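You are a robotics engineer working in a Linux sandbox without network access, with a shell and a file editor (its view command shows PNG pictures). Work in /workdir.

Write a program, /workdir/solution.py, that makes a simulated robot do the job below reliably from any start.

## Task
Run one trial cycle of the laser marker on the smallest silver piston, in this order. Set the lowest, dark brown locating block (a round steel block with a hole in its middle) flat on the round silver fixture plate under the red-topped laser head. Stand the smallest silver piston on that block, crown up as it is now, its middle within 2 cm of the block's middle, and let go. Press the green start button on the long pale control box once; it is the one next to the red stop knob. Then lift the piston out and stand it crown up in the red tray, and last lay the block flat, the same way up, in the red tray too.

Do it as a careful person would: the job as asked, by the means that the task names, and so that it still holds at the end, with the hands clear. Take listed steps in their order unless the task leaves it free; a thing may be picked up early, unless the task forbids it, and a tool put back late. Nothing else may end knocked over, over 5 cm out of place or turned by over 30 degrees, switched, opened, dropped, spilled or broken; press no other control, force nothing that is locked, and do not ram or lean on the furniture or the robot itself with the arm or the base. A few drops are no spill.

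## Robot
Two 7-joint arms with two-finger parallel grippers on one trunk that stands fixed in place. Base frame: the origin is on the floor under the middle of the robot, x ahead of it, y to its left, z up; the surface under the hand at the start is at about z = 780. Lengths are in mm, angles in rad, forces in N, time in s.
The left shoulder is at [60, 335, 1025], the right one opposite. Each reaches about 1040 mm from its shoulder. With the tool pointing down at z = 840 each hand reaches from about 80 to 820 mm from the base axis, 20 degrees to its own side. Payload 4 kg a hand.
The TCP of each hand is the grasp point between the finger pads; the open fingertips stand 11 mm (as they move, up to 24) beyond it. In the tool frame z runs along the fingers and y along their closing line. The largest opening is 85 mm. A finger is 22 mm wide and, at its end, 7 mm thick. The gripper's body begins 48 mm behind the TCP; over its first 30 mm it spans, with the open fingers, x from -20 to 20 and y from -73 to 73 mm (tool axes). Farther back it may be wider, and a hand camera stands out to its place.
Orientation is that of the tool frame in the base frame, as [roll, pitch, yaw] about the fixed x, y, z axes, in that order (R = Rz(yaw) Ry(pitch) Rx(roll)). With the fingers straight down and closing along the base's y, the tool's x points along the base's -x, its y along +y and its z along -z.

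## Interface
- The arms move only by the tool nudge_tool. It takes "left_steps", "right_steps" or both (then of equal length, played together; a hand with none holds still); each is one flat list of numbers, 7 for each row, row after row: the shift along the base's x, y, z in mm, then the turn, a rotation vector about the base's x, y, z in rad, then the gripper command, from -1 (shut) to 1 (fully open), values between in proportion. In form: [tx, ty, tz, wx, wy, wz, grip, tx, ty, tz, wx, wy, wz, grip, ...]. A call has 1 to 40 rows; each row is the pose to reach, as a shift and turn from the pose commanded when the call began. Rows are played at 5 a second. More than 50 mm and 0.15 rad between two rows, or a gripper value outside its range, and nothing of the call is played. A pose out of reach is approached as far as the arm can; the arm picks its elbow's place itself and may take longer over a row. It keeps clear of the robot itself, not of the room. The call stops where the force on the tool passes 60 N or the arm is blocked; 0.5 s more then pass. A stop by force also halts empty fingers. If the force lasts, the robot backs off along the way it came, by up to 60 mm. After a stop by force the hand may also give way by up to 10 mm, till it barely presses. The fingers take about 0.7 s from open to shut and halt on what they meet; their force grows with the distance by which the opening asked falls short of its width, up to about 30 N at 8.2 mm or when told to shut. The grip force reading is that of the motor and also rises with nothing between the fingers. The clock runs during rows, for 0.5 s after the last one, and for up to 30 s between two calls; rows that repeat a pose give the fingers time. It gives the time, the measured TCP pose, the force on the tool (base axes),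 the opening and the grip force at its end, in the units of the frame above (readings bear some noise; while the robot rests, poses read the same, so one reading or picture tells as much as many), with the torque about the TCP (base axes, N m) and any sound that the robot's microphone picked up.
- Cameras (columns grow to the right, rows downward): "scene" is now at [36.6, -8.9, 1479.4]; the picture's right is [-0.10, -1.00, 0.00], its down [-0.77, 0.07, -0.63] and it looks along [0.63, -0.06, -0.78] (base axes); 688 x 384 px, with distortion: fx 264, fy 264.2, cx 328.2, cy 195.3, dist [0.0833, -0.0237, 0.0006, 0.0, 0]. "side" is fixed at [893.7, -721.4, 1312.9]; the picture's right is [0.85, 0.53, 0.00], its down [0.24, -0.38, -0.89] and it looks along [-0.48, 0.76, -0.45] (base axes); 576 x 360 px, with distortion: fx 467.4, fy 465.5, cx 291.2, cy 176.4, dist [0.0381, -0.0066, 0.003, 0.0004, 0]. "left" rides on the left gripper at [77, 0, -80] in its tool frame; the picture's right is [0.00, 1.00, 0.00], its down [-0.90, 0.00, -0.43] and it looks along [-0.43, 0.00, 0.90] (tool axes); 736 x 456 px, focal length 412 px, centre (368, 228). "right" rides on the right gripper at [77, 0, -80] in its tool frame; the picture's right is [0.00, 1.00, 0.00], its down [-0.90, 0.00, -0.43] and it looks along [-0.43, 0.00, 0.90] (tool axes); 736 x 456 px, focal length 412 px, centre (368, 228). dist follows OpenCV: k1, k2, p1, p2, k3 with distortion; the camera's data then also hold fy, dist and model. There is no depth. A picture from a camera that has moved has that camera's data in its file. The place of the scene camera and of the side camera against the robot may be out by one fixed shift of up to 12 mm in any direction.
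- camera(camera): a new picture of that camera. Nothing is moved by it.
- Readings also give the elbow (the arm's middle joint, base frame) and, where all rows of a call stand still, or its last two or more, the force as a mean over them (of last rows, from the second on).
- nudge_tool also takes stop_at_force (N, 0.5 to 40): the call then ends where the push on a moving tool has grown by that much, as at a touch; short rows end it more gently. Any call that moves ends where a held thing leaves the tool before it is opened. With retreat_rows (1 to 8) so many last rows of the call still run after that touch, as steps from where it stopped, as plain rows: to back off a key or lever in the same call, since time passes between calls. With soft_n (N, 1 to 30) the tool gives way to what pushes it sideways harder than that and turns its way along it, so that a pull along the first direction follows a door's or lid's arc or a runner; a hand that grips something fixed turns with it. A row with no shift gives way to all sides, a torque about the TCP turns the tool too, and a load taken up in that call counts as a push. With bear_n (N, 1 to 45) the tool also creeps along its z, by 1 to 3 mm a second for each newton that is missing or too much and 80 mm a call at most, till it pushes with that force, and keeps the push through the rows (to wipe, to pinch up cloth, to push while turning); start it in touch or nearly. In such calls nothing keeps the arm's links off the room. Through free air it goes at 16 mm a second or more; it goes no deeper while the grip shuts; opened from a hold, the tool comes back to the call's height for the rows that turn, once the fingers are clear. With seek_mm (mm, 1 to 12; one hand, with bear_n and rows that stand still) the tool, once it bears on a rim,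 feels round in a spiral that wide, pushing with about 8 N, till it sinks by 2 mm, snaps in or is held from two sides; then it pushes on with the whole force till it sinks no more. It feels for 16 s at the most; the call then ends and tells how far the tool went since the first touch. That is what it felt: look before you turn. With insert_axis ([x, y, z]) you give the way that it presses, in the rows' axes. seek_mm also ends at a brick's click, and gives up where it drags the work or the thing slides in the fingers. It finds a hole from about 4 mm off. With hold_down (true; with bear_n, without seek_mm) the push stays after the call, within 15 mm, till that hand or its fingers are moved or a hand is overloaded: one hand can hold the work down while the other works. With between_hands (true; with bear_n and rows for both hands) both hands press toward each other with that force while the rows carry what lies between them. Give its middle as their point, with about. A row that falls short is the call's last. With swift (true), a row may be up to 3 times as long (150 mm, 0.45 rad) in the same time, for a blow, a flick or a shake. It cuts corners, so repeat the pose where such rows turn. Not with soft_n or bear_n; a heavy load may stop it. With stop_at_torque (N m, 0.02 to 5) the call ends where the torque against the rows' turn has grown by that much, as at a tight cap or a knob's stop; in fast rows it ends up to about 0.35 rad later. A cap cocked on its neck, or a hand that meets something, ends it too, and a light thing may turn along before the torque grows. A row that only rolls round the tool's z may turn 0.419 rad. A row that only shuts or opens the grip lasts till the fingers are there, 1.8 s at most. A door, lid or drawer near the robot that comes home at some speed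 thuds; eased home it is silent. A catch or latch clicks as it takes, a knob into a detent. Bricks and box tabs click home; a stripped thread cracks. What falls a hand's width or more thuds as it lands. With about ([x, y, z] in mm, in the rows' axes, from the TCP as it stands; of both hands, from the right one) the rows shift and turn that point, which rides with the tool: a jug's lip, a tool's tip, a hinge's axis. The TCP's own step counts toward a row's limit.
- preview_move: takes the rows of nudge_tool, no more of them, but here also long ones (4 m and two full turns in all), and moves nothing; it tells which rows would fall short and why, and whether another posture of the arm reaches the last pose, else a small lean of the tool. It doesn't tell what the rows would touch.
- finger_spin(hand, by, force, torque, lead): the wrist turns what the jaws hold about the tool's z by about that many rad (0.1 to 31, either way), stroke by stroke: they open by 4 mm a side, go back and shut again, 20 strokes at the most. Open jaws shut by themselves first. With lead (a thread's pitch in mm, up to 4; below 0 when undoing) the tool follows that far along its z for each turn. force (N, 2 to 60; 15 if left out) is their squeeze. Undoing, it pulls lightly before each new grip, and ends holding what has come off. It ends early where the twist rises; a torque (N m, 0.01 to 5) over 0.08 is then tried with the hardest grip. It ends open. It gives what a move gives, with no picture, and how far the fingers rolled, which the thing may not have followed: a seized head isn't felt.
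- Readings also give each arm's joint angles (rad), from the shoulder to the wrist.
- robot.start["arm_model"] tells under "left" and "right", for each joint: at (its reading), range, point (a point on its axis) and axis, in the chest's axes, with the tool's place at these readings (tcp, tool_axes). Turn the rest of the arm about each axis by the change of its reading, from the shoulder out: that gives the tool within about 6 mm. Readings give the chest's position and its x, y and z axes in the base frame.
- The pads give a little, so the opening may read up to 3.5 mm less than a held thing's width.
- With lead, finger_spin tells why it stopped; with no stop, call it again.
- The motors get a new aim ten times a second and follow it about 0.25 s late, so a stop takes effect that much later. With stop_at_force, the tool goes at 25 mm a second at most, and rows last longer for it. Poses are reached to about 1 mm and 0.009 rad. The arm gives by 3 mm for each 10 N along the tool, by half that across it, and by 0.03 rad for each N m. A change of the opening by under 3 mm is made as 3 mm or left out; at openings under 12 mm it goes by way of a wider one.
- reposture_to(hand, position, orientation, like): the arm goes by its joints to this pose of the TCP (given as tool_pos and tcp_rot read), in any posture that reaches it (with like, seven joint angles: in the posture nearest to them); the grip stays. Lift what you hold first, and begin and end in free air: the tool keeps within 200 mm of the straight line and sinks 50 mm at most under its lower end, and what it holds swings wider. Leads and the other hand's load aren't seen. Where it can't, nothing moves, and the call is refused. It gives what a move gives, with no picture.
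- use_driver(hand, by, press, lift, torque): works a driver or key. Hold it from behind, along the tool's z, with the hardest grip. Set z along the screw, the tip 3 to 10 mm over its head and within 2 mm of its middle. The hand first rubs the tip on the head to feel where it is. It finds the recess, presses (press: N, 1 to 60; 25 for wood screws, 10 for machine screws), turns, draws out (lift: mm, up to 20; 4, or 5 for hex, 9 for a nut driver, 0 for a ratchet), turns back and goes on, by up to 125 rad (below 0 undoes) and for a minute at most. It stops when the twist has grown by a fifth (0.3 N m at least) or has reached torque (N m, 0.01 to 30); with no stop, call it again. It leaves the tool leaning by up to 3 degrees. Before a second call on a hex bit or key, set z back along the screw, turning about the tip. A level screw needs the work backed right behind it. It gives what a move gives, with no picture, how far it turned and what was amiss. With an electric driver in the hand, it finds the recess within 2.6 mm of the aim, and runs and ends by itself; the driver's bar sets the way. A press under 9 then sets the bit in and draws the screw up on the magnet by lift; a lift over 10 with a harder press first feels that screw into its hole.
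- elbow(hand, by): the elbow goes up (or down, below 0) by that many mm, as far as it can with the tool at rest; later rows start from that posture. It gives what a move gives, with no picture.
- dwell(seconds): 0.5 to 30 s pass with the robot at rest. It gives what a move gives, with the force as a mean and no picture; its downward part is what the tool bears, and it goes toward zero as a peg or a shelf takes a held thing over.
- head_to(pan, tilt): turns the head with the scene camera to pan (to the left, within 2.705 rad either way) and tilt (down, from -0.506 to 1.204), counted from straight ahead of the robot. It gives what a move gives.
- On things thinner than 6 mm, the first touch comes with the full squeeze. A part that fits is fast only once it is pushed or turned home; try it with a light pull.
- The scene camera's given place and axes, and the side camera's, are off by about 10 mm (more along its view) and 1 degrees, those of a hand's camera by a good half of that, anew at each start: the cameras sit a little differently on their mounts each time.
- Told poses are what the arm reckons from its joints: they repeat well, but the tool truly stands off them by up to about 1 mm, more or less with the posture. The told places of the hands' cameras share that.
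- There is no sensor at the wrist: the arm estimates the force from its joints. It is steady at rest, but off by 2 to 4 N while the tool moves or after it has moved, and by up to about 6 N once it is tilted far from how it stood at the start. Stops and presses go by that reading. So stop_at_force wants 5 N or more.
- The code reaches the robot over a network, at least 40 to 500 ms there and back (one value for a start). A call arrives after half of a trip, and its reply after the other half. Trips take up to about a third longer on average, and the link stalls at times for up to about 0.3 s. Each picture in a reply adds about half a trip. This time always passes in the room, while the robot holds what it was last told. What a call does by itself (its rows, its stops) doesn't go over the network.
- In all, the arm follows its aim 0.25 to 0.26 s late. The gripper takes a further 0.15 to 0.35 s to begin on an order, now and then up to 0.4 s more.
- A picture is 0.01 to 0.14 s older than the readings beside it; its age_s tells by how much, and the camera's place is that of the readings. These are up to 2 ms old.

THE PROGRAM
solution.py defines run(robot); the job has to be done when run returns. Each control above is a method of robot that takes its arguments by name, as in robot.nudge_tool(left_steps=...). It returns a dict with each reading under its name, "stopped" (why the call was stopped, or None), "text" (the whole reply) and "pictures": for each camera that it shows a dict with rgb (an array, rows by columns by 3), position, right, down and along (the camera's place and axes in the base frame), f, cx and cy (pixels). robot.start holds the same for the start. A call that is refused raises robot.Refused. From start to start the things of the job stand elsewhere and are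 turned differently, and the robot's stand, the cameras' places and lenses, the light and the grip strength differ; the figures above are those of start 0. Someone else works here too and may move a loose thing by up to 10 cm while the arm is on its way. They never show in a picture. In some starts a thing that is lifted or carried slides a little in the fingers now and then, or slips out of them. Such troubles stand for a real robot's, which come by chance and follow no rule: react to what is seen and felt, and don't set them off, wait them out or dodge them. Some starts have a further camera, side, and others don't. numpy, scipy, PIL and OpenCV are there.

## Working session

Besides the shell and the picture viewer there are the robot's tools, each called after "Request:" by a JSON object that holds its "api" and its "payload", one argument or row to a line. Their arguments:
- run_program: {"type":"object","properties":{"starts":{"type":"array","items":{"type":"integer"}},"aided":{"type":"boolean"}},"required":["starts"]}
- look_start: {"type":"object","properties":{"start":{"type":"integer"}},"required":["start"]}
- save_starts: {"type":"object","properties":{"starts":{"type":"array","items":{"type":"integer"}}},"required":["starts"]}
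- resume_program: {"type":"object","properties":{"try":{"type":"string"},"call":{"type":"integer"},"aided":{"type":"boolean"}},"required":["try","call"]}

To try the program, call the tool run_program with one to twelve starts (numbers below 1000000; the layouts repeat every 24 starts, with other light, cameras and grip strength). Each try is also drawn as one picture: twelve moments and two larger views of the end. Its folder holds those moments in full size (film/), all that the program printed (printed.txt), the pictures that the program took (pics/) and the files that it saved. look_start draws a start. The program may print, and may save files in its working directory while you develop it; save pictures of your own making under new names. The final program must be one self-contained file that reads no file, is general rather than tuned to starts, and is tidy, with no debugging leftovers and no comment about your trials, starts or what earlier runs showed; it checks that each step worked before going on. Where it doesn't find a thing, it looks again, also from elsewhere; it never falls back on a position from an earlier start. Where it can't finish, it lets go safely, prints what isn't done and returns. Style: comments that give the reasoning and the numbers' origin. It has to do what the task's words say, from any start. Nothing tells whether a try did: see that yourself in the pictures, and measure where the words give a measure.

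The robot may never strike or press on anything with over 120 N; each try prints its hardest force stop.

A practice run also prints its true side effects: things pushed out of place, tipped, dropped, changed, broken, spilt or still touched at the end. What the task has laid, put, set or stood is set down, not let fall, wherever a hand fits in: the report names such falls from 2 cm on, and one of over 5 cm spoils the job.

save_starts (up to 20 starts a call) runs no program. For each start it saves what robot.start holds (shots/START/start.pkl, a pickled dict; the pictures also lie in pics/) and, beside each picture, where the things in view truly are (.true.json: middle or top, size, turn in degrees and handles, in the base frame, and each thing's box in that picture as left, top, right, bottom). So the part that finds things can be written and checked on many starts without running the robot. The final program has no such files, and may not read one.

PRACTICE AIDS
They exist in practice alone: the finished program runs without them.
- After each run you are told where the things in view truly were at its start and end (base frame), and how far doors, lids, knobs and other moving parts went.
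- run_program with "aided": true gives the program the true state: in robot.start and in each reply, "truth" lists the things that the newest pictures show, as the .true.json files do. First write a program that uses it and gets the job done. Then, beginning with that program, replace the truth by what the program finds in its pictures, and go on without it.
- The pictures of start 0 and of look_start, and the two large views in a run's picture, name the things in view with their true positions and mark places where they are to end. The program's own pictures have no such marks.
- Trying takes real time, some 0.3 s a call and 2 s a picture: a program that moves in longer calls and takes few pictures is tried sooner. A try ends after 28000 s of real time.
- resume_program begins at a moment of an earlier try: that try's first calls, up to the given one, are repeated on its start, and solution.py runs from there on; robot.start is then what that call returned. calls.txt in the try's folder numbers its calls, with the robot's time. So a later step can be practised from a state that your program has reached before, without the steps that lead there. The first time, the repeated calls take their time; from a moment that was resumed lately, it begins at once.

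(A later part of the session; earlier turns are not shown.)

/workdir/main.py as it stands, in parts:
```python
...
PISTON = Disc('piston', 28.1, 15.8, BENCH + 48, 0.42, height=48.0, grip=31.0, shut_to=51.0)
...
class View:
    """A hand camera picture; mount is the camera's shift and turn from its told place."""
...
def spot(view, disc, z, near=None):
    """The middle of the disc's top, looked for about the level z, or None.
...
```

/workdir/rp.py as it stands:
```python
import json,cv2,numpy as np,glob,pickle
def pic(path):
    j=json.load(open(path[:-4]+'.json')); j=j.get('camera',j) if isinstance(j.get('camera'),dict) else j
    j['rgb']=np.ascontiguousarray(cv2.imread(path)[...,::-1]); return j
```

View /workdir/pics/a.png

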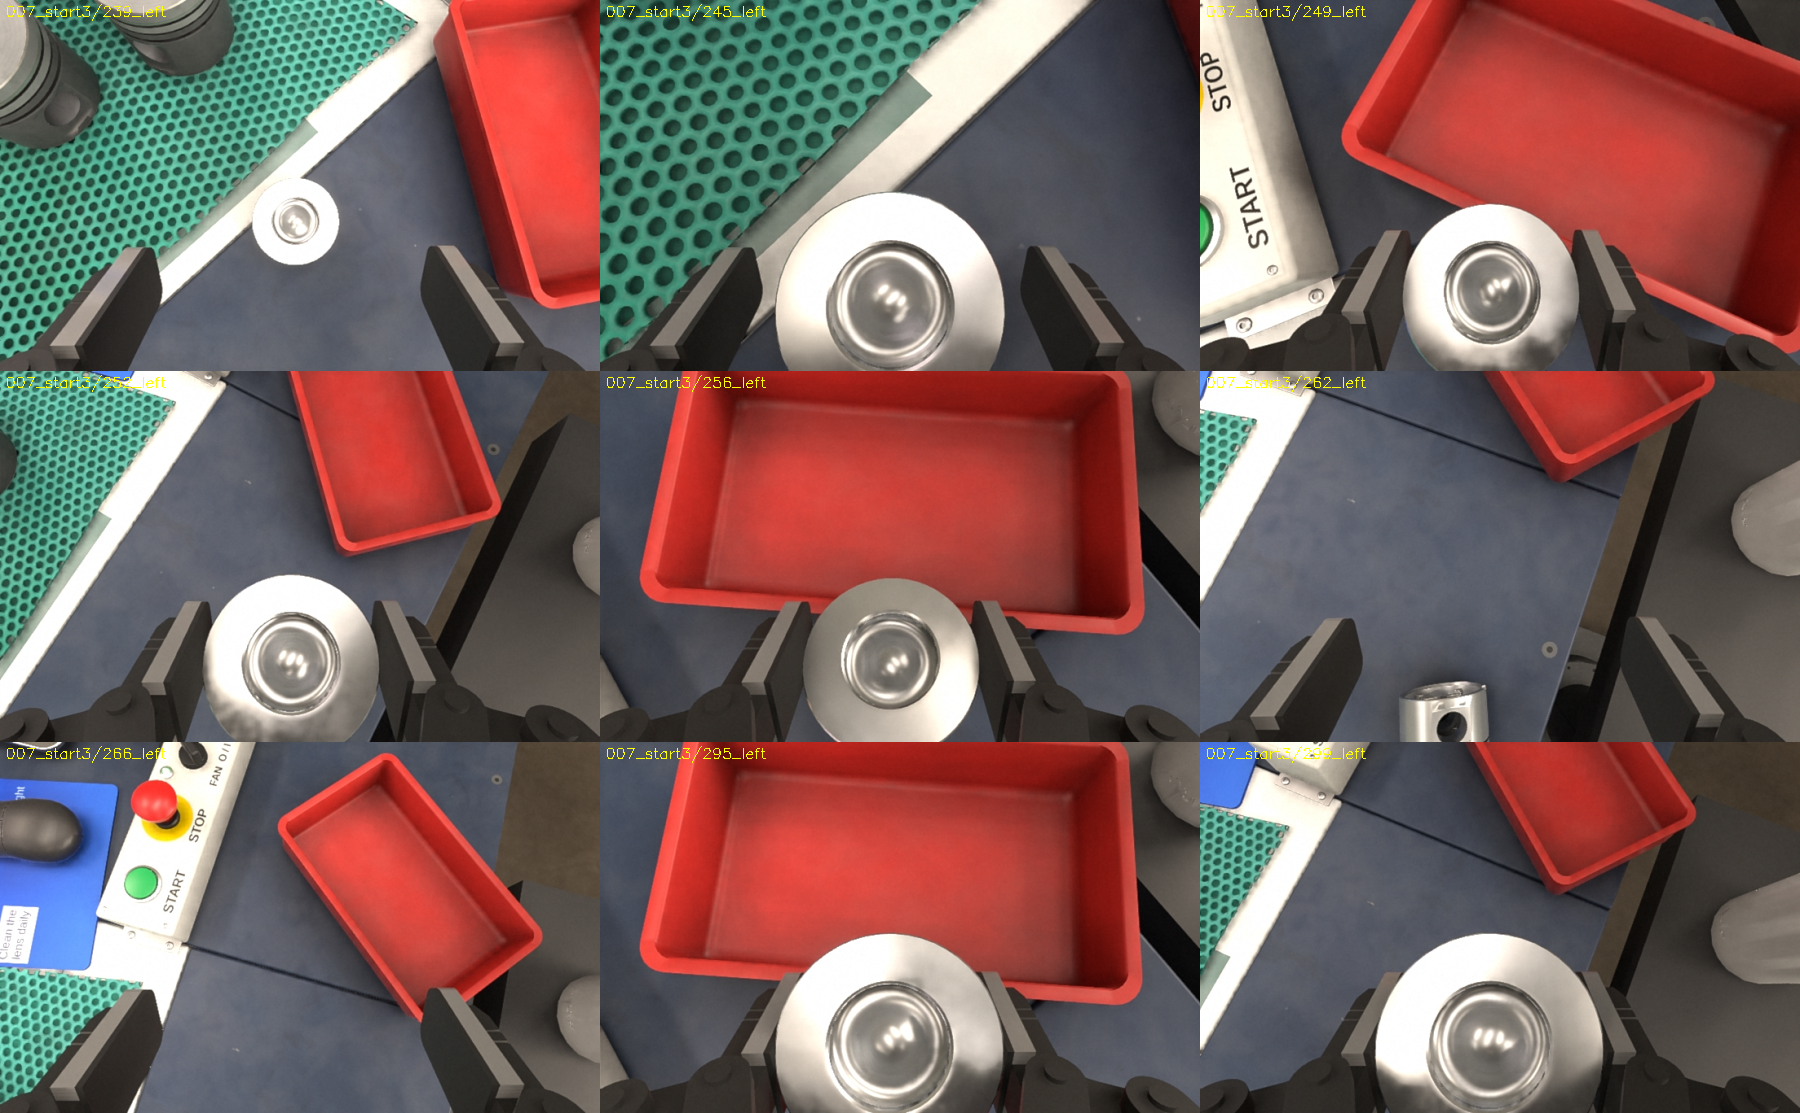

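```bash
cd /workdir && cat > t1.py <<'E'
from main import *
from rp import pic
m=np.array([2.4,2.2,6.,*np.radians([-0.32,0.5,-0.05])])
for n,z in ((249,874),(252,980.9),(256,873.7),(295,873.7),(299,980)):
    v=View(pic(f'runs/007_start3/pics/{n}_left.png'),m)
    print(n,[None if t is None else np.round(t-(0,0,z),1).tolist() for t in (spot(v,PISTON,z+17-d) for d in (0,15,30))])
E
python t1.py; for s in 004_start0 005_start2 005_start3 005_start11; do echo == $s; ls runs/$s | tr '\n' ' '; grep -iE -B2 -A1 "slip|left the|hang" runs/$s/printed.txt | cut -c1-230 | head -40; done; grep -B2 -A1 "!!" runs/006_start3/dev.txt runs/007_start3/dev.txt | cut -c1-200
```

```text
249 [[420.4, -255.1, -6.9], [420.4, -255.1, -6.9], [420.4, -255.1, -6.9]]
252 [[312.1, -102.7, -6.1], [312.1, -102.8, -6.2], [312.1, -102.8, -6.2]]
256 [None, [364.3, -327.5, -7.5], [364.3, -327.5, -7.5]]
295 [[363.2, -327.3, 18.0], [363.2, -327.3, 17.9], None]
299 [[279.8, -165.0, 17.8], [279.8, -165.0, 17.8], None]
== 004_start0
calls.txt film film.png log.pkl pics printed.txt solution.py go [791. 306. 822.] 0.00  -> [790.9 307.  821.5] F [-2.0, -0.5, -10.2] w 70.8 30.1 q [0.154, 0.885, 0.197, 1.475, -0.606, 0.188, 0.485] t 49.0 None []
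   SEEN above low dark locating block low dark locating block [681.0, 305.0, 853.0] -> [790.0, 306.0, 813.0] tilt 0 yaw 126.0 126.0 rel [-0.9 -1.  -8.5]
go [791. 306. 804.] 0.00  -> [790.3 305.3 812.9] F [-1.0, -1.0, -8.3] w 70.8 30.0 q [0.157, 0.899, 0.195, 1.477, -0.604, 0.175, 0.482] t 52.3 stopped in row 12 (left hand): the force on the tool changed by as much as was asked; th
   TEXT ["stopped in row 12 (left hand): the force on the tool changed by as much as was asked; the commanded pose now lies on the row's line, as far along as the tool got"]
   SEEN down low dark locating block low dark locating block [790.0, 306.0, 813.0] -> [790.0, 305.0, 805.0] tilt 0 yaw 126.0 126.0 rel [-0.3 -0.3 -7.9]
--
go [791. 306. 861.] 0.00  -> [791.1 306.5 860.5] F [-1.0, 0.1, -3.0] w 55.6 30.2 q [0.197, 0.827, 0.274, 1.454, -0.588, 0.284, 0.443] t 82.4 None []
   SEEN above small silver piston small silver piston [681.0, 305.0, 856.0] -> [791.0, 306.0, 854.0] tilt 0 yaw -114.0 -114.0 rel [-0.1 -0.5 -6.5]
go [791. 306. 843.] 0.00  -> [790.8 306.5 851.6] F [-1.0, -0.8, 0.4] w 55.6 29.4 q [0.182, 0.84, 0.25, 1.463, -0.593, 0.258, 0.454] t 85.5 stopped in row 11 (left hand): the force on the tool changed by as much as was asked; the c
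   TEXT ["stopped in row 11 (left hand): the force on the tool changed by as much as was asked; the commanded pose now lies on the row's line, as far along as the tool got"]
   SEEN down small silver piston small silver piston [791.0, 306.0, 854.0] -> [791.0, 306.0, 846.0] tilt 0 yaw -114.0 -114.0 rel [ 0.2 -0.5 -5.6]
--
   SEEN carry small silver piston small silver piston [791.0, 306.0, 857.0] -> [570.0, 256.0, 862.0] tilt 0 yaw -114.0 -114.0 rel [ 0.  -0.6 -5.5]
tray small silver piston [ 451.8097349  -251.35778714] -1.1317264966537723 3.750388380089492
go [ 452. -251.  868.] -1.13  -> [488.1 -98.9 867.5] F [-1.5, 0.2, -1.3] w 10.1 1.9 q [0.789, 0.602, 0.009, 1.906, -0.688, 0.009, 0.688] t 162.1 stopped in row 13 (left hand): the held thing left the tool; the commanded pose is no
   TEXT ['stopped in row 13 (left hand): the held thing left the tool; the commanded pose is now the measured one']
LOST small silver piston
--
go [ 452. -251.  824.] -1.13  -> [ 450.6 -252.8  824.3] F [-0.4, -1.0, -2.1] w 56.1 29.5 q [0.876, 0.838, -0.084, 1.573, -0.515, 0.133, 0.709] t 196.3 None []
   SEEN above small silver piston small silver piston [453.0, -251.0, 862.0] -> [451.0, -253.0, 818.0] tilt 0 yaw -172.0 -172.0 rel [ 0.4 -0.2 -6.3]
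go [ 452. -251.  806.] -1.13  -> [ 451.  -251.9  814.5] F [-1.0, -0.8, -0.2] w 56.1 29.5 q [0.859, 0.857, -0.108, 1.578, -0.51, 0.108, 0.717] t 199.7 stopped in row 12 (left hand): the force on the tool changed by as much as was a
   TEXT ["stopped in row 12 (left hand): the force on the tool changed by as much as was asked; the commanded pose now lies on the row's line, as far along as the tool got"]
   SEEN down small silver piston small silver piston [451.0, -253.0, 818.0] -> [451.0, -252.0, 808.0] tilt 0 yaw -172.0 -172.0 rel [ 0.  -0.1 -6.5]
--
go [792. 306. 862.] 0.00  -> [792.7 306.4 861.5] F [-0.7, -0.3, -12.2] w 71.2 29.8 q [0.232, 0.834, 0.339, 1.447, -0.684, 0.314, 0.511] t 223.9 None []
   SEEN lifted low dark locating block low dark locating block [792.0, 306.0, 805.0] -> [792.0, 306.0, 854.0] tilt 1 yaw 126.0 127.0 rel [-0.7 -0.4 -7.5]
go [671. 306. 862.] 0.00  -> [670.7 306.3 863.2] F [-0.5, -0.5, -1.2] w 4.0 1.3 q [0.079, 0.618, 0.038, 1.901, -0.681, -0.016, 0.627] t 227.0 stopped in row 9 (left hand): the held thing left the tool; the commanded pose is now th
   TEXT ['stopped in row 9 (left hand): the held thing left the tool; the commanded pose is now the measured one']
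LOST low dark locating block
--
go [ 357. -243.  819.] -1.70  -> [ 357.8 -242.2  818.9] F [-1.3, -1.7, -10.7] w 70.8 29.8 q [0.559, 0.904, -0.548, 1.62, -0.162, 0.269, 1.023] t 261.0 None []
   SEEN above low dark locating block low dark locating block [357.0, -243.0, 855.0] -> [358.0, -242.0, 811.0] tilt 0 yaw 25.0 24.0 rel [ 0.2  0.2 -7.9]
go [ 357. -243.  801.] -1.70  -> [ 357.6 -242.3  809.2] F [-1.5, -1.0, -7.9] w 70.8 29.7 q [0.552, 0.927, -0.557, 1.63, -0.161, 0.237, 1.026] t 264.2 stopped in row 11 (left hand): the force on the tool changed by as much as was a
   TEXT ["stopped in row 11 (left hand): the force on the tool changed by as much as was asked; the commanded pose now lies on the row's line, as far along as the tool got"]
   SEEN down low dark locating block low dark locating block [358.0, -242.0, 811.0] -> [357.0, -242.0, 801.0] tilt 0 yaw 24.0 25.0 rel [-0.6  0.3 -8.2]
== 005_start2
calls.txt film film.png log.pkl pics printed.txt solution.py go [741. 306. 822.] 0.00  -> [741.  305.3 822.3] F [-0.1, -0.2, -9.8] w 72.0 32.6 q [0.133, 0.801, 0.136, 1.66, -0.754, 0.086, 0.665] t 55.2 None []
   SEEN above low dark locating block low dark locating block [631.0, 308.0, 855.0] -> [742.0, 306.0, 814.0] tilt 0 yaw 91.0 91.0 rel [ 1.   0.7 -8.3]
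go [741. 306. 804.] 0.00  -> [740.4 306.  812.8] F [-0.8, 0.0, -7.4] w 72.0 32.6 q [0.091, 0.817, 0.072, 1.674, -0.745, 0.026, 0.682] t 58.7 stopped in row 11 (left hand): the force on the tool changed by as much as was asked; the
   TEXT ["stopped in row 11 (left hand): the force on the tool changed by as much as was asked; the commanded pose now lies on the row's line, as far along as the tool got"]
   SEEN down low dark locating block low dark locating block [742.0, 306.0, 814.0] -> [741.0, 307.0, 805.0] tilt 0 yaw 91.0 91.0 rel [ 0.6  1.  -7.8]
--
go [466.  77. 830.] -0.57  -> [466.7  77.2 830.6] F [-1.0, 0.7, -1.4] w 56.0 32.4 q [0.23, 0.593, -0.417, 2.334, -0.471, -0.429, 0.555] t 81.2 None []
   SEEN lifted small silver piston small silver piston [466.0, 77.0, 804.0] -> [467.0, 77.0, 824.0] tilt 0 yaw -76.0 -76.0 rel [ 0.3 -0.2 -6.6]
go [466.  77. 868.] -0.57  -> [465.4  76.9 867.5] F [-0.6, 0.1, 0.7] w 1.6 0.4 q [0.283, 0.457, -0.347, 2.309, -0.546, -0.276, 0.602] t 83.2 stopped in row 3 (left hand): the held thing left the tool; the commanded pose is now the
   TEXT ['stopped in row 3 (left hand): the held thing left the tool; the commanded pose is now the measured one']
LOST small silver piston
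--
go [741. 306. 861.] 0.00  -> [741.4 306.3 861.7] F [-1.3, -0.4, -1.6] w 56.0 32.1 q [0.204, 0.738, 0.251, 1.646, -0.717, 0.188, 0.6] t 112.3 None []
   SEEN above small silver piston small silver piston [631.0, 306.0, 856.0] -> [742.0, 307.0, 856.0] tilt 0 yaw -30.0 -30.0 rel [ 0.6  0.7 -5.7]
go [741. 306. 843.] 0.00  -> [741.1 306.  851.1] F [-2.2, -0.7, 0.8] w 56.0 32.6 q [0.159, 0.75, 0.185, 1.66, -0.726, 0.136, 0.628] t 116.0 stopped in row 12 (left hand): the force on the tool changed by as much as was asked; the 
   TEXT ["stopped in row 12 (left hand): the force on the tool changed by as much as was asked; the commanded pose now lies on the row's line, as far along as the tool got"]
   SEEN down small silver piston small silver piston [742.0, 307.0, 856.0] -> [742.0, 307.0, 846.0] tilt 0 yaw -30.0 -30.0 rel [ 0.9  1.  -5.1]
--
go [ 291. -204.  824.] -1.12  -> [ 290.6 -203.8  823.5] F [-1.3, -0.6, -0.3] w 56.0 32.9 q [0.866, 0.73, -0.459, 2.002, -1.019, -0.361, 1.087] t 187.4 None []
   SEEN above small silver piston small silver piston [292.0, -203.0, 859.0] -> [291.0, -203.0, 815.0] tilt 1 yaw -96.0 -96.0 rel [ 0.4  0.8 -8.5]
go [ 291. -204.  806.] -1.12  -> [ 291.5 -203.6  816.8] F [-1.0, -0.4, 0.2] w 56.0 32.7 q [0.857, 0.749, -0.469, 2.004, -0.986, -0.379, 1.065] t 190.5 stopped in row 9 (left hand): the force on the tool changed by as much as was a
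   TEXT ["stopped in row 9 (left hand): the force on the tool changed by as much as was asked; the commanded pose now lies on the row's line, as far along as the tool got"]
   SEEN down small silver piston small silver piston [291.0, -203.0, 815.0] -> [292.0, -203.0, 808.0] tilt 0 yaw -96.0 -96.0 rel [ 0.5  0.6 -8.8]
--
go [743. 306. 812.] 0.00  -> [743.3 306.1 812.6] F [-0.9, -0.5, 1.7] w 85.1 0.1 q [0.019, 0.826, -0.042, 1.662, -1.981, -0.056, 1.967] t 212.0 None []
jaws -> [742.7 305.5 812. ] F [-0.6, 0.4, 1.2] w 72.0 32.8 q [0.019, 0.826, -0.042, 1.662, -1.979, -0.056, 1.965] t 214.1 None []
go [743. 306. 862.] 0.00  -> [743.5 305.6 852.8] F [-1.7, 0.0, 0.9] w 10.4 1.9 q [-0.119, 0.775, -0.271, 1.634, -2.07, -0.225, 2.129] t 216.5 stopped in row 5 (left hand): the held thing left the tool; the commanded pose is now th
   TEXT ['stopped in row 5 (left hand): the held thing left the tool; the commanded pose is now the measured one']
LOST low dark locating block
--
go [743. 307. 812.] 0.00  -> [743.3 307.2 812.3] F [-0.9, -0.1, 0.4] w 84.8 0.0 q [-0.016, 0.829, -0.091, 1.655, -1.963, -0.082, 1.97] t 234.7 None []
jaws -> [742.9 307.  812.3] F [-1.2, -1.1, 0.1] w 71.5 33.5 q [-0.01, 0.827, -0.084, 1.656, -1.963, -0.08, 1.965] t 237.0 None []
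go [743. 307. 862.] 0.00  -> [742.8 307.2 861.3] F [-0.7, 0.3, 0.6] w 0.0 26.0 q [-0.159, 0.768, -0.33, 1.628, -2.059, -0.264, 2.147] t 239.8 stopped in row 5 (left hand): the held thing left the tool; the commanded pose is now th
   TEXT ['stopped in row 5 (left hand): the held thing left the tool; the commanded pose is now the measured one']
LOST low dark locating block
--
go [ 346. -126.  819.] -0.57  -> [ 346.2 -125.7  819.7] F [-0.6, 0.6, -7.7] w 70.4 29.7 q [1.679, 0.74, 0.672, 2.091, -2.583, 0.094, 1.874] t 277.6 None []
   SEEN above low dark locating block low dark locating block [345.0, -126.0, 851.0] -> [345.0, -124.0, 803.0] tilt 3 yaw 68.0 69.0 rel [ -1.2   1.7 -16.7]
go [ 346. -126.  801.] -0.57  -> [ 345.5 -125.1  817.5] F [-0.2, 1.2, -7.8] w 70.4 29.1 q [1.676, 0.744, 0.656, 2.094, -2.805, 0.096, 2.094] t 280.1 stopped in row 5 (left hand): the force on the tool changed by as much as was ask
   TEXT ["stopped in row 5 (left hand): the force on the tool changed by as much as was asked; the commanded pose now lies on the row's line, as far along as the tool got"]
== 005_start3
calls.txt film film.png log.pkl pics printed.txt solution.py go [741. 256. 822.] 0.00  -> [740.9 256.5 822.6] F [0.6, -0.3, -9.4] w 70.8 39.7 q [0.265, 0.81, 0.197, 1.656, -0.607, 0.07, 0.422] t 49.4 None []
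   SEEN above low dark locating block low dark locating block [631.0, 255.0, 851.0] -> [742.0, 256.0, 812.0] tilt 1 yaw 103.0 103.0 rel [  1.1  -0.5 -10.6]
go [741. 256. 804.] 0.00  -> [740.4 256.1 815.2] F [0.4, 1.7, -6.5] w 70.8 40.2 q [0.269, 0.824, 0.195, 1.655, -0.611, 0.061, 0.412] t 52.2 stopped in row 10 (left hand): the force on the tool changed by as much as was asked; the 
   TEXT ["stopped in row 10 (left hand): the force on the tool changed by as much as was asked; the commanded pose now lies on the row's line, as far along as the tool got"]
   SEEN down low dark locating block low dark locating block [742.0, 256.0, 812.0] -> [741.0, 255.0, 805.0] tilt 0 yaw 103.0 103.0 rel [  0.6  -1.1 -10.2]
--
go [741. 256. 861.] 0.00  -> [740.6 255.6 862.1] F [-0.7, 1.5, -1.4] w 55.5 42.5 q [-0.166, 0.81, -0.517, 1.616, -1.798, -0.422, 1.887] t 81.6 None []
   SEEN above small silver piston small silver piston [631.0, 255.0, 855.0] -> [740.0, 255.0, 856.0] tilt 0 yaw 34.0 33.0 rel [-0.6 -0.6 -6.1]
go [741. 256. 843.] 0.00  -> [741.3 255.6 851.9] F [-0.1, -0.2, 1.9] w 55.5 42.7 q [-0.145, 0.824, -0.487, 1.62, -1.759, -0.407, 1.829] t 84.7 stopped in row 12 (left hand): the force on the tool changed by as much as was asked; t
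   TEXT ["stopped in row 12 (left hand): the force on the tool changed by as much as was asked; the commanded pose now lies on the row's line, as far along as the tool got"]
   SEEN down small silver piston small silver piston [740.0, 255.0, 856.0] -> [741.0, 255.0, 846.0] tilt 0 yaw 33.0 34.0 rel [-0.3 -0.6 -5.9]
--
go [ 428. -261.  824.] -0.62  -> [ 428.4 -260.8  825.5] F [-0.3, 0.8, -0.3] w 55.5 42.8 q [0.564, 1.285, -1.281, 1.504, -1.234, -1.244, 1.574] t 147.9 None []
   SEEN above small silver piston small silver piston [428.0, -261.0, 862.0] -> [427.0, -261.0, 820.0] tilt 0 yaw -2.0 -1.0 rel [-1.4 -0.2 -5.5]
go [ 428. -261.  806.] -0.62  -> [ 428.9 -261.2  813.9] F [-0.5, 1.7, 1.5] w 55.5 42.2 q [0.567, 1.295, -1.26, 1.511, -1.215, -1.229, 1.559] t 151.2 stopped in row 13 (left hand): the force on the tool changed by as much as was as
   TEXT ["stopped in row 13 (left hand): the force on the tool changed by as much as was asked; the commanded pose now lies on the row's line, as far along as the tool got"]
   SEEN down small silver piston small silver piston [427.0, -261.0, 820.0] -> [428.0, -261.0, 808.0] tilt 0 yaw -1.0 -1.0 rel [-0.9  0.2 -5.9]
--
go [743. 255. 812.] 0.00  -> [743.5 254.1 812. ] F [-1.5, 0.6, 1.1] w 85.2 0.1 q [-0.476, 1.318, -1.316, 1.614, -1.192, -1.068, 1.827] t 169.5 None []
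jaws -> [743.5 255.8 812.6] F [-1.4, 3.3, 0.6] w 70.8 42.3 q [-0.475, 1.316, -1.314, 1.613, -1.192, -1.07, 1.826] t 171.4 None []
go [743. 255. 862.] 0.00  -> [743.5 254.1 862.4] F [-0.1, -0.6, 1.6] w 0.0 12.3 q [-0.483, 1.239, -1.37, 1.59, -1.299, -1.1, 1.899] t 173.4 stopped in row 5 (left hand): the held thing left the tool; the commanded pose is now the 
   TEXT ['stopped in row 5 (left hand): the held thing left the tool; the commanded pose is now the measured one']
LOST low dark locating block
--
go [ 350. -208.  819.] -0.58  -> [ 350.  -207.7  819.4] F [-0.5, 0.5, -9.2] w 70.4 42.2 q [0.59, 1.25, -1.299, 1.787, -1.206, -1.391, 1.271] t 205.0 None []
   SEEN above low dark locating block low dark locating block [349.0, -207.0, 850.0] -> [349.0, -208.0, 807.0] tilt 5 yaw 68.0 68.0 rel [ -1.   -0.3 -12.4]
go [ 350. -208.  801.] -0.58  -> [ 349.1 -207.   813.4] F [-0.1, 0.4, -8.1] w 70.4 42.4 q [0.595, 1.255, -1.285, 1.791, -1.199, -1.384, 1.258] t 207.3 stopped in row 8 (left hand): the force on the tool changed by as much as was a
   TEXT ["stopped in row 8 (left hand): the force on the tool changed by as much as was asked; the commanded pose now lies on the row's line, as far along as the tool got"]
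   SEEN down low dark locating block low dark locating block [349.0, -208.0, 807.0] -> [348.0, -208.0, 801.0] tilt 0 yaw 68.0 68.0 rel [ -1.1  -1.  -12.4]
== 005_start11
calls.txt film film.png log.pkl pics printed.txt solution.py go [258. 169. 863.] -2.15  -> [257.6 169.2 864.2] F [-2.3, 3.0, -10.1] w 71.4 33.2 q [-0.813, 0.944, -1.333, 2.295, 0.45, 0.709, 1.354] t 40.1 None []
   SEEN lifted more low dark locating block low dark locating block [259.0, 170.0, 817.0] -> [258.0, 169.0, 855.0] tilt 0 yaw -7.0 -7.0 rel [ 0.4 -0.2 -9.2]
go [541. 306. 863.] 0.00  -> [374.1 224.8 862.1] F [-0.4, 2.0, -0.8] w 23.2 1.4 q [-1.058, 0.789, -1.173, 2.353, 0.33, 0.297, 1.07] t 44.1 stopped in row 9 (left hand): the held thing left the tool; the commanded pose is now the m
   TEXT ['stopped in row 9 (left hand): the held thing left the tool; the commanded pose is now the measured one']
LOST low dark locating block
--
go [326. 203. 825.] -1.71  -> [325.8 203.4 825. ] F [-1.4, 3.4, -12.7] w 70.7 34.0 q [-0.932, 0.956, -1.14, 2.318, 0.508, 0.45, 1.223] t 60.7 None []
   SEEN lifted low dark locating block low dark locating block [326.0, 203.0, 797.0] -> [326.0, 203.0, 817.0] tilt 1 yaw 27.0 27.0 rel [ 0.2 -0.4 -8. ]
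go [326. 203. 863.] -1.71  -> [325.9 202.7 863.3] F [-1.6, 3.6, -2.5] w 60.0 1.3 q [-1.007, 0.901, -1.279, 2.297, 0.428, 0.552, 1.223] t 62.6 stopped in row 3 (left hand): the held thing left the tool; the commanded pose is now th
   TEXT ['stopped in row 3 (left hand): the held thing left the tool; the commanded pose is now the measured one']
LOST low dark locating block
--
go [741. 306. 822.] 0.00  -> [740.9 306.1 821.8] F [1.4, 3.4, -12.7] w 71.8 33.3 q [0.108, 0.801, 0.103, 1.667, -0.731, 0.065, 0.658] t 93.6 None []
   SEEN above low dark locating block low dark locating block [631.0, 307.0, 854.0] -> [741.0, 306.0, 813.0] tilt 1 yaw 112.0 112.0 rel [ 0.1 -0.1 -8.8]
go [741. 306. 804.] 0.00  -> [740.3 305.6 812.7] F [0.1, 2.4, -10.1] w 71.8 33.2 q [0.096, 0.817, 0.077, 1.674, -0.726, 0.028, 0.661] t 96.8 stopped in row 10 (left hand): the force on the tool changed by as much as was asked; the
   TEXT ["stopped in row 10 (left hand): the force on the tool changed by as much as was asked; the commanded pose now lies on the row's line, as far along as the tool got"]
   SEEN down low dark locating block low dark locating block [741.0, 306.0, 813.0] -> [741.0, 306.0, 805.0] tilt 0 yaw 112.0 112.0 rel [ 0.7  0.4 -7.7]
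--
go [741. 306. 861.] 0.00  -> [741.4 305.2 860.9] F [-1.3, 2.3, -3.6] w 55.9 33.9 q [-0.304, 0.829, -0.593, 1.625, -1.782, -0.422, 1.969] t 131.9 None []
   SEEN above small silver piston small silver piston [631.0, 306.0, 856.0] -> [742.0, 305.0, 855.0] tilt 1 yaw 136.0 136.0 rel [ 0.6 -0.2 -5.9]
go [741. 306. 843.] 0.00  -> [741.5 305.6 851.1] F [-0.7, 3.1, -2.0] w 55.9 33.2 q [-0.284, 0.834, -0.552, 1.641, -1.714, -0.382, 1.888] t 135.2 stopped in row 11 (left hand): the force on the tool changed by as much as was asked;
   TEXT ["stopped in row 11 (left hand): the force on the tool changed by as much as was asked; the commanded pose now lies on the row's line, as far along as the tool got"]
   SEEN down small silver piston small silver piston [742.0, 305.0, 855.0] -> [742.0, 306.0, 846.0] tilt 0 yaw 136.0 136.0 rel [ 0.5  0.4 -5.1]
--
   SEEN carry small silver piston small silver piston [741.0, 308.0, 855.0] -> [521.0, 256.0, 862.0] tilt 0 yaw 136.0 136.0 rel [ 0.   0.2 -6.6]
tray small silver piston [ 355.09075116 -247.9317755 ] -0.9521864357462166 3.5511481156902795
go [ 355. -248.  868.] -0.95  -> [470.  100.9 867.5] F [0.7, 2.1, -2.6] w 12.5 1.5 q [-0.222, 1.063, -1.468, 2.293, -1.264, -1.312, 1.241] t 198.7 stopped in row 6 (left hand): the held thing left the tool; the commanded pose is n
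   TEXT ['stopped in row 6 (left hand): the held thing left the tool; the commanded pose is now the measured one']
LOST small silver piston
--
go [ 355. -248.  824.] -0.95  -> [ 354.4 -248.1  823.4] F [-2.4, 2.3, -1.0] w 55.1 33.2 q [0.468, 1.351, -1.428, 1.747, -1.14, -1.222, 1.744] t 224.7 None []
   SEEN above small silver piston small silver piston [355.0, -248.0, 860.0] -> [354.0, -248.0, 817.0] tilt 1 yaw 119.0 118.0 rel [-0.4  0.1 -6.4]
go [ 355. -248.  806.] -0.95  -> [ 354.8 -248.1  814.5] F [-2.8, 3.1, -0.2] w 55.1 33.3 q [0.473, 1.363, -1.41, 1.754, -1.11, -1.22, 1.726] t 228.1 stopped in row 12 (left hand): the force on the tool changed by as much as was ask
   TEXT ["stopped in row 12 (left hand): the force on the tool changed by as much as was asked; the commanded pose now lies on the row's line, as far along as the tool got"]
   SEEN down small silver piston small silver piston [354.0, -248.0, 817.0] -> [355.0, -248.0, 808.0] tilt 0 yaw 118.0 118.0 rel [ 0.2  0.1 -6.5]
--
go [ 298. -172.  819.] -0.93  -> [ 297.6 -172.3  818.8] F [-0.7, 2.9, -12.4] w 71.8 33.5 q [0.449, 1.332, -1.45, 2.056, -1.094, -1.381, 1.464] t 270.1 None []
   SEEN above low dark locating block low dark locating block [298.0, -173.0, 855.0] -> [298.0, -173.0, 811.0] tilt 0 yaw 58.0 58.0 rel [ 0.4 -0.7 -7.8]
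go [ 298. -172.  801.] -0.93  -> [ 298.5 -171.   808.9] F [-1.4, 2.6, -10.0] w 71.8 33.3 q [0.445, 1.344, -1.421, 2.073, -1.051, -1.368, 1.445] t 273.3 stopped in row 10 (left hand): the force on the tool changed by as much as was
   TEXT ["stopped in row 10 (left hand): the force on the tool changed by as much as was asked; the commanded pose now lies on the row's line, as far along as the tool got"]
runs/006_start3/dev.txt-route   -> [[480.3, 201.8], [541.5, 257.3]] 
runs/006_start3/dev.txt-play   -> True @[418.9, 146.4, 874.8] h-1.17 t126.0 w56.0 F[0.4, -0.2, -1.9] q[-0.65, 0.62, -0.97, 2.31, -0.31, 0.1, 1.34]   
runs/006_start3/dev.txt:!! play  Slipped 
runs/006_start3/dev.txt-jaws [85.0]  -> None @[503.2, 222.5, 874.7] h-0.36 t130.0 w85.2 F[-2.2, 0.3, 0.4] q[-0.44, 0.52, -0.78, 2.35, -0.77, -0.32, 1.03]   
--
runs/006_start3/dev.txt-tray_slot ['piston', 66.2]  -> [[422.5, -255.9, 784.0], -1.93] 
runs/006_start3/dev.txt-play   -> True @[541.9, 258.0, 875.7] h0.01 t205.8 w55.5 F[-1.3, 0.0, -0.1] q[-0.31, 0.54, -0.72, 2.26, -1.18, -0.51, 1.07]   
runs/006_start3/dev.txt:!! play  Slipped 
runs/006_start3/dev.txt-jaws [85.0]  -> None @[483.5, 7.1, 875.1] h-0.94 t210.4 w85.2 F[-0.5, 1.0, -0.3] q[0.06, 0.59, -0.62, 2.1, -1.03, -0.1, 1.49]   
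--
runs/006_start3/dev.txt-spot ['V', 'piston', 828.0]  -> None 
runs/006_start3/dev.txt-survey [[460, 560, 990, -0.6]]  -> None 
runs/006_start3/dev.txt:!! find ['piston'] Unfinished the piston was not found
runs/006_start3/dev.txt:!! pick ['piston'] Unfinished the piston was not found
runs/006_start3/dev.txt:!! transfer ['piston', 'tray'] Unfinished the piston was not found
runs/006_start3/dev.txt-jaws [85.0]  -> None @[460.8, 560.2, 990.0] h-0.60 t306.7 w85.6 F[-1.7, 1.0, -6.3] q[-1.46, 0.5, -0.77, 1.76, -0.36, 0.91, 1.58]   
--
runs/007_start3/dev.txt-pick ['piston']  -> True 
runs/007_start3/dev.txt-tray_slot ['piston', 66.2]  -> [[420.2, -255.4, 784.0], -1.95] 
runs/007_start3/dev.txt:!! play  Slipped 
runs/007_start3/dev.txt-jaws [85.0]  -> None @[411.8, 54.0, 864.1] h-1.05 t259.8 w85.2 F[-1.5, 0.6, -0.3] q[-0.2, 0.6, -0.85, 2.34, -0.48, -0.19, 1.12]   
--
runs/007_start3/dev.txt-tray_slot ['piston', 66.2]  -> [[420.2, -255.4, 784.0], -1.95] 
runs/007_start3/dev.txt-play   -> True @[405.9, 62.9, 874.0] h-1.12 t271.2 w55.5 F[-0.9, 1.5, -2.3] q[-0.29, 0.58, -0.88, 2.32, -0.44, -0.08, 1.18]   
runs/007_start3/dev.txt:!! play  Slipped 
runs/007_start3/dev.txt-jaws [85.0]  -> None @[415.5, -162.4, 873.4] h-1.70 t274.7 w84.8 F[-0.5, 2.5, -1.4] q[0.34, 0.79, -0.57, 1.65, -0.3, 0.45, 1.25]   
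--
runs/007_start3/dev.txt-tray_still_there ['V', [339.8, -302.7, 2.3], ['piston', [363.6, -328.8, 890.7]]]  -> False 
runs/007_start3/dev.txt-play   -> True @[364.0, -328.5, 897.7] h-2.18 t353.3 w55.5 F[0.1, 2.3, -4.9] q[0.54, 1.3, -1.33, 0.87, 0.73, 1.14, 0.91]   
runs/007_start3/dev.txt:!! play  Slipped 
runs/007_start3/dev.txt-jaws [85.0]  -> None @[283.8, -172.6, 975.6] h-1.20 t357.5 w85.2 F[-0.4, -0.8, -1.0] q[0.59, 0.39, -0.7, 1.94, 0.79, 0.34, -0.65]   
```

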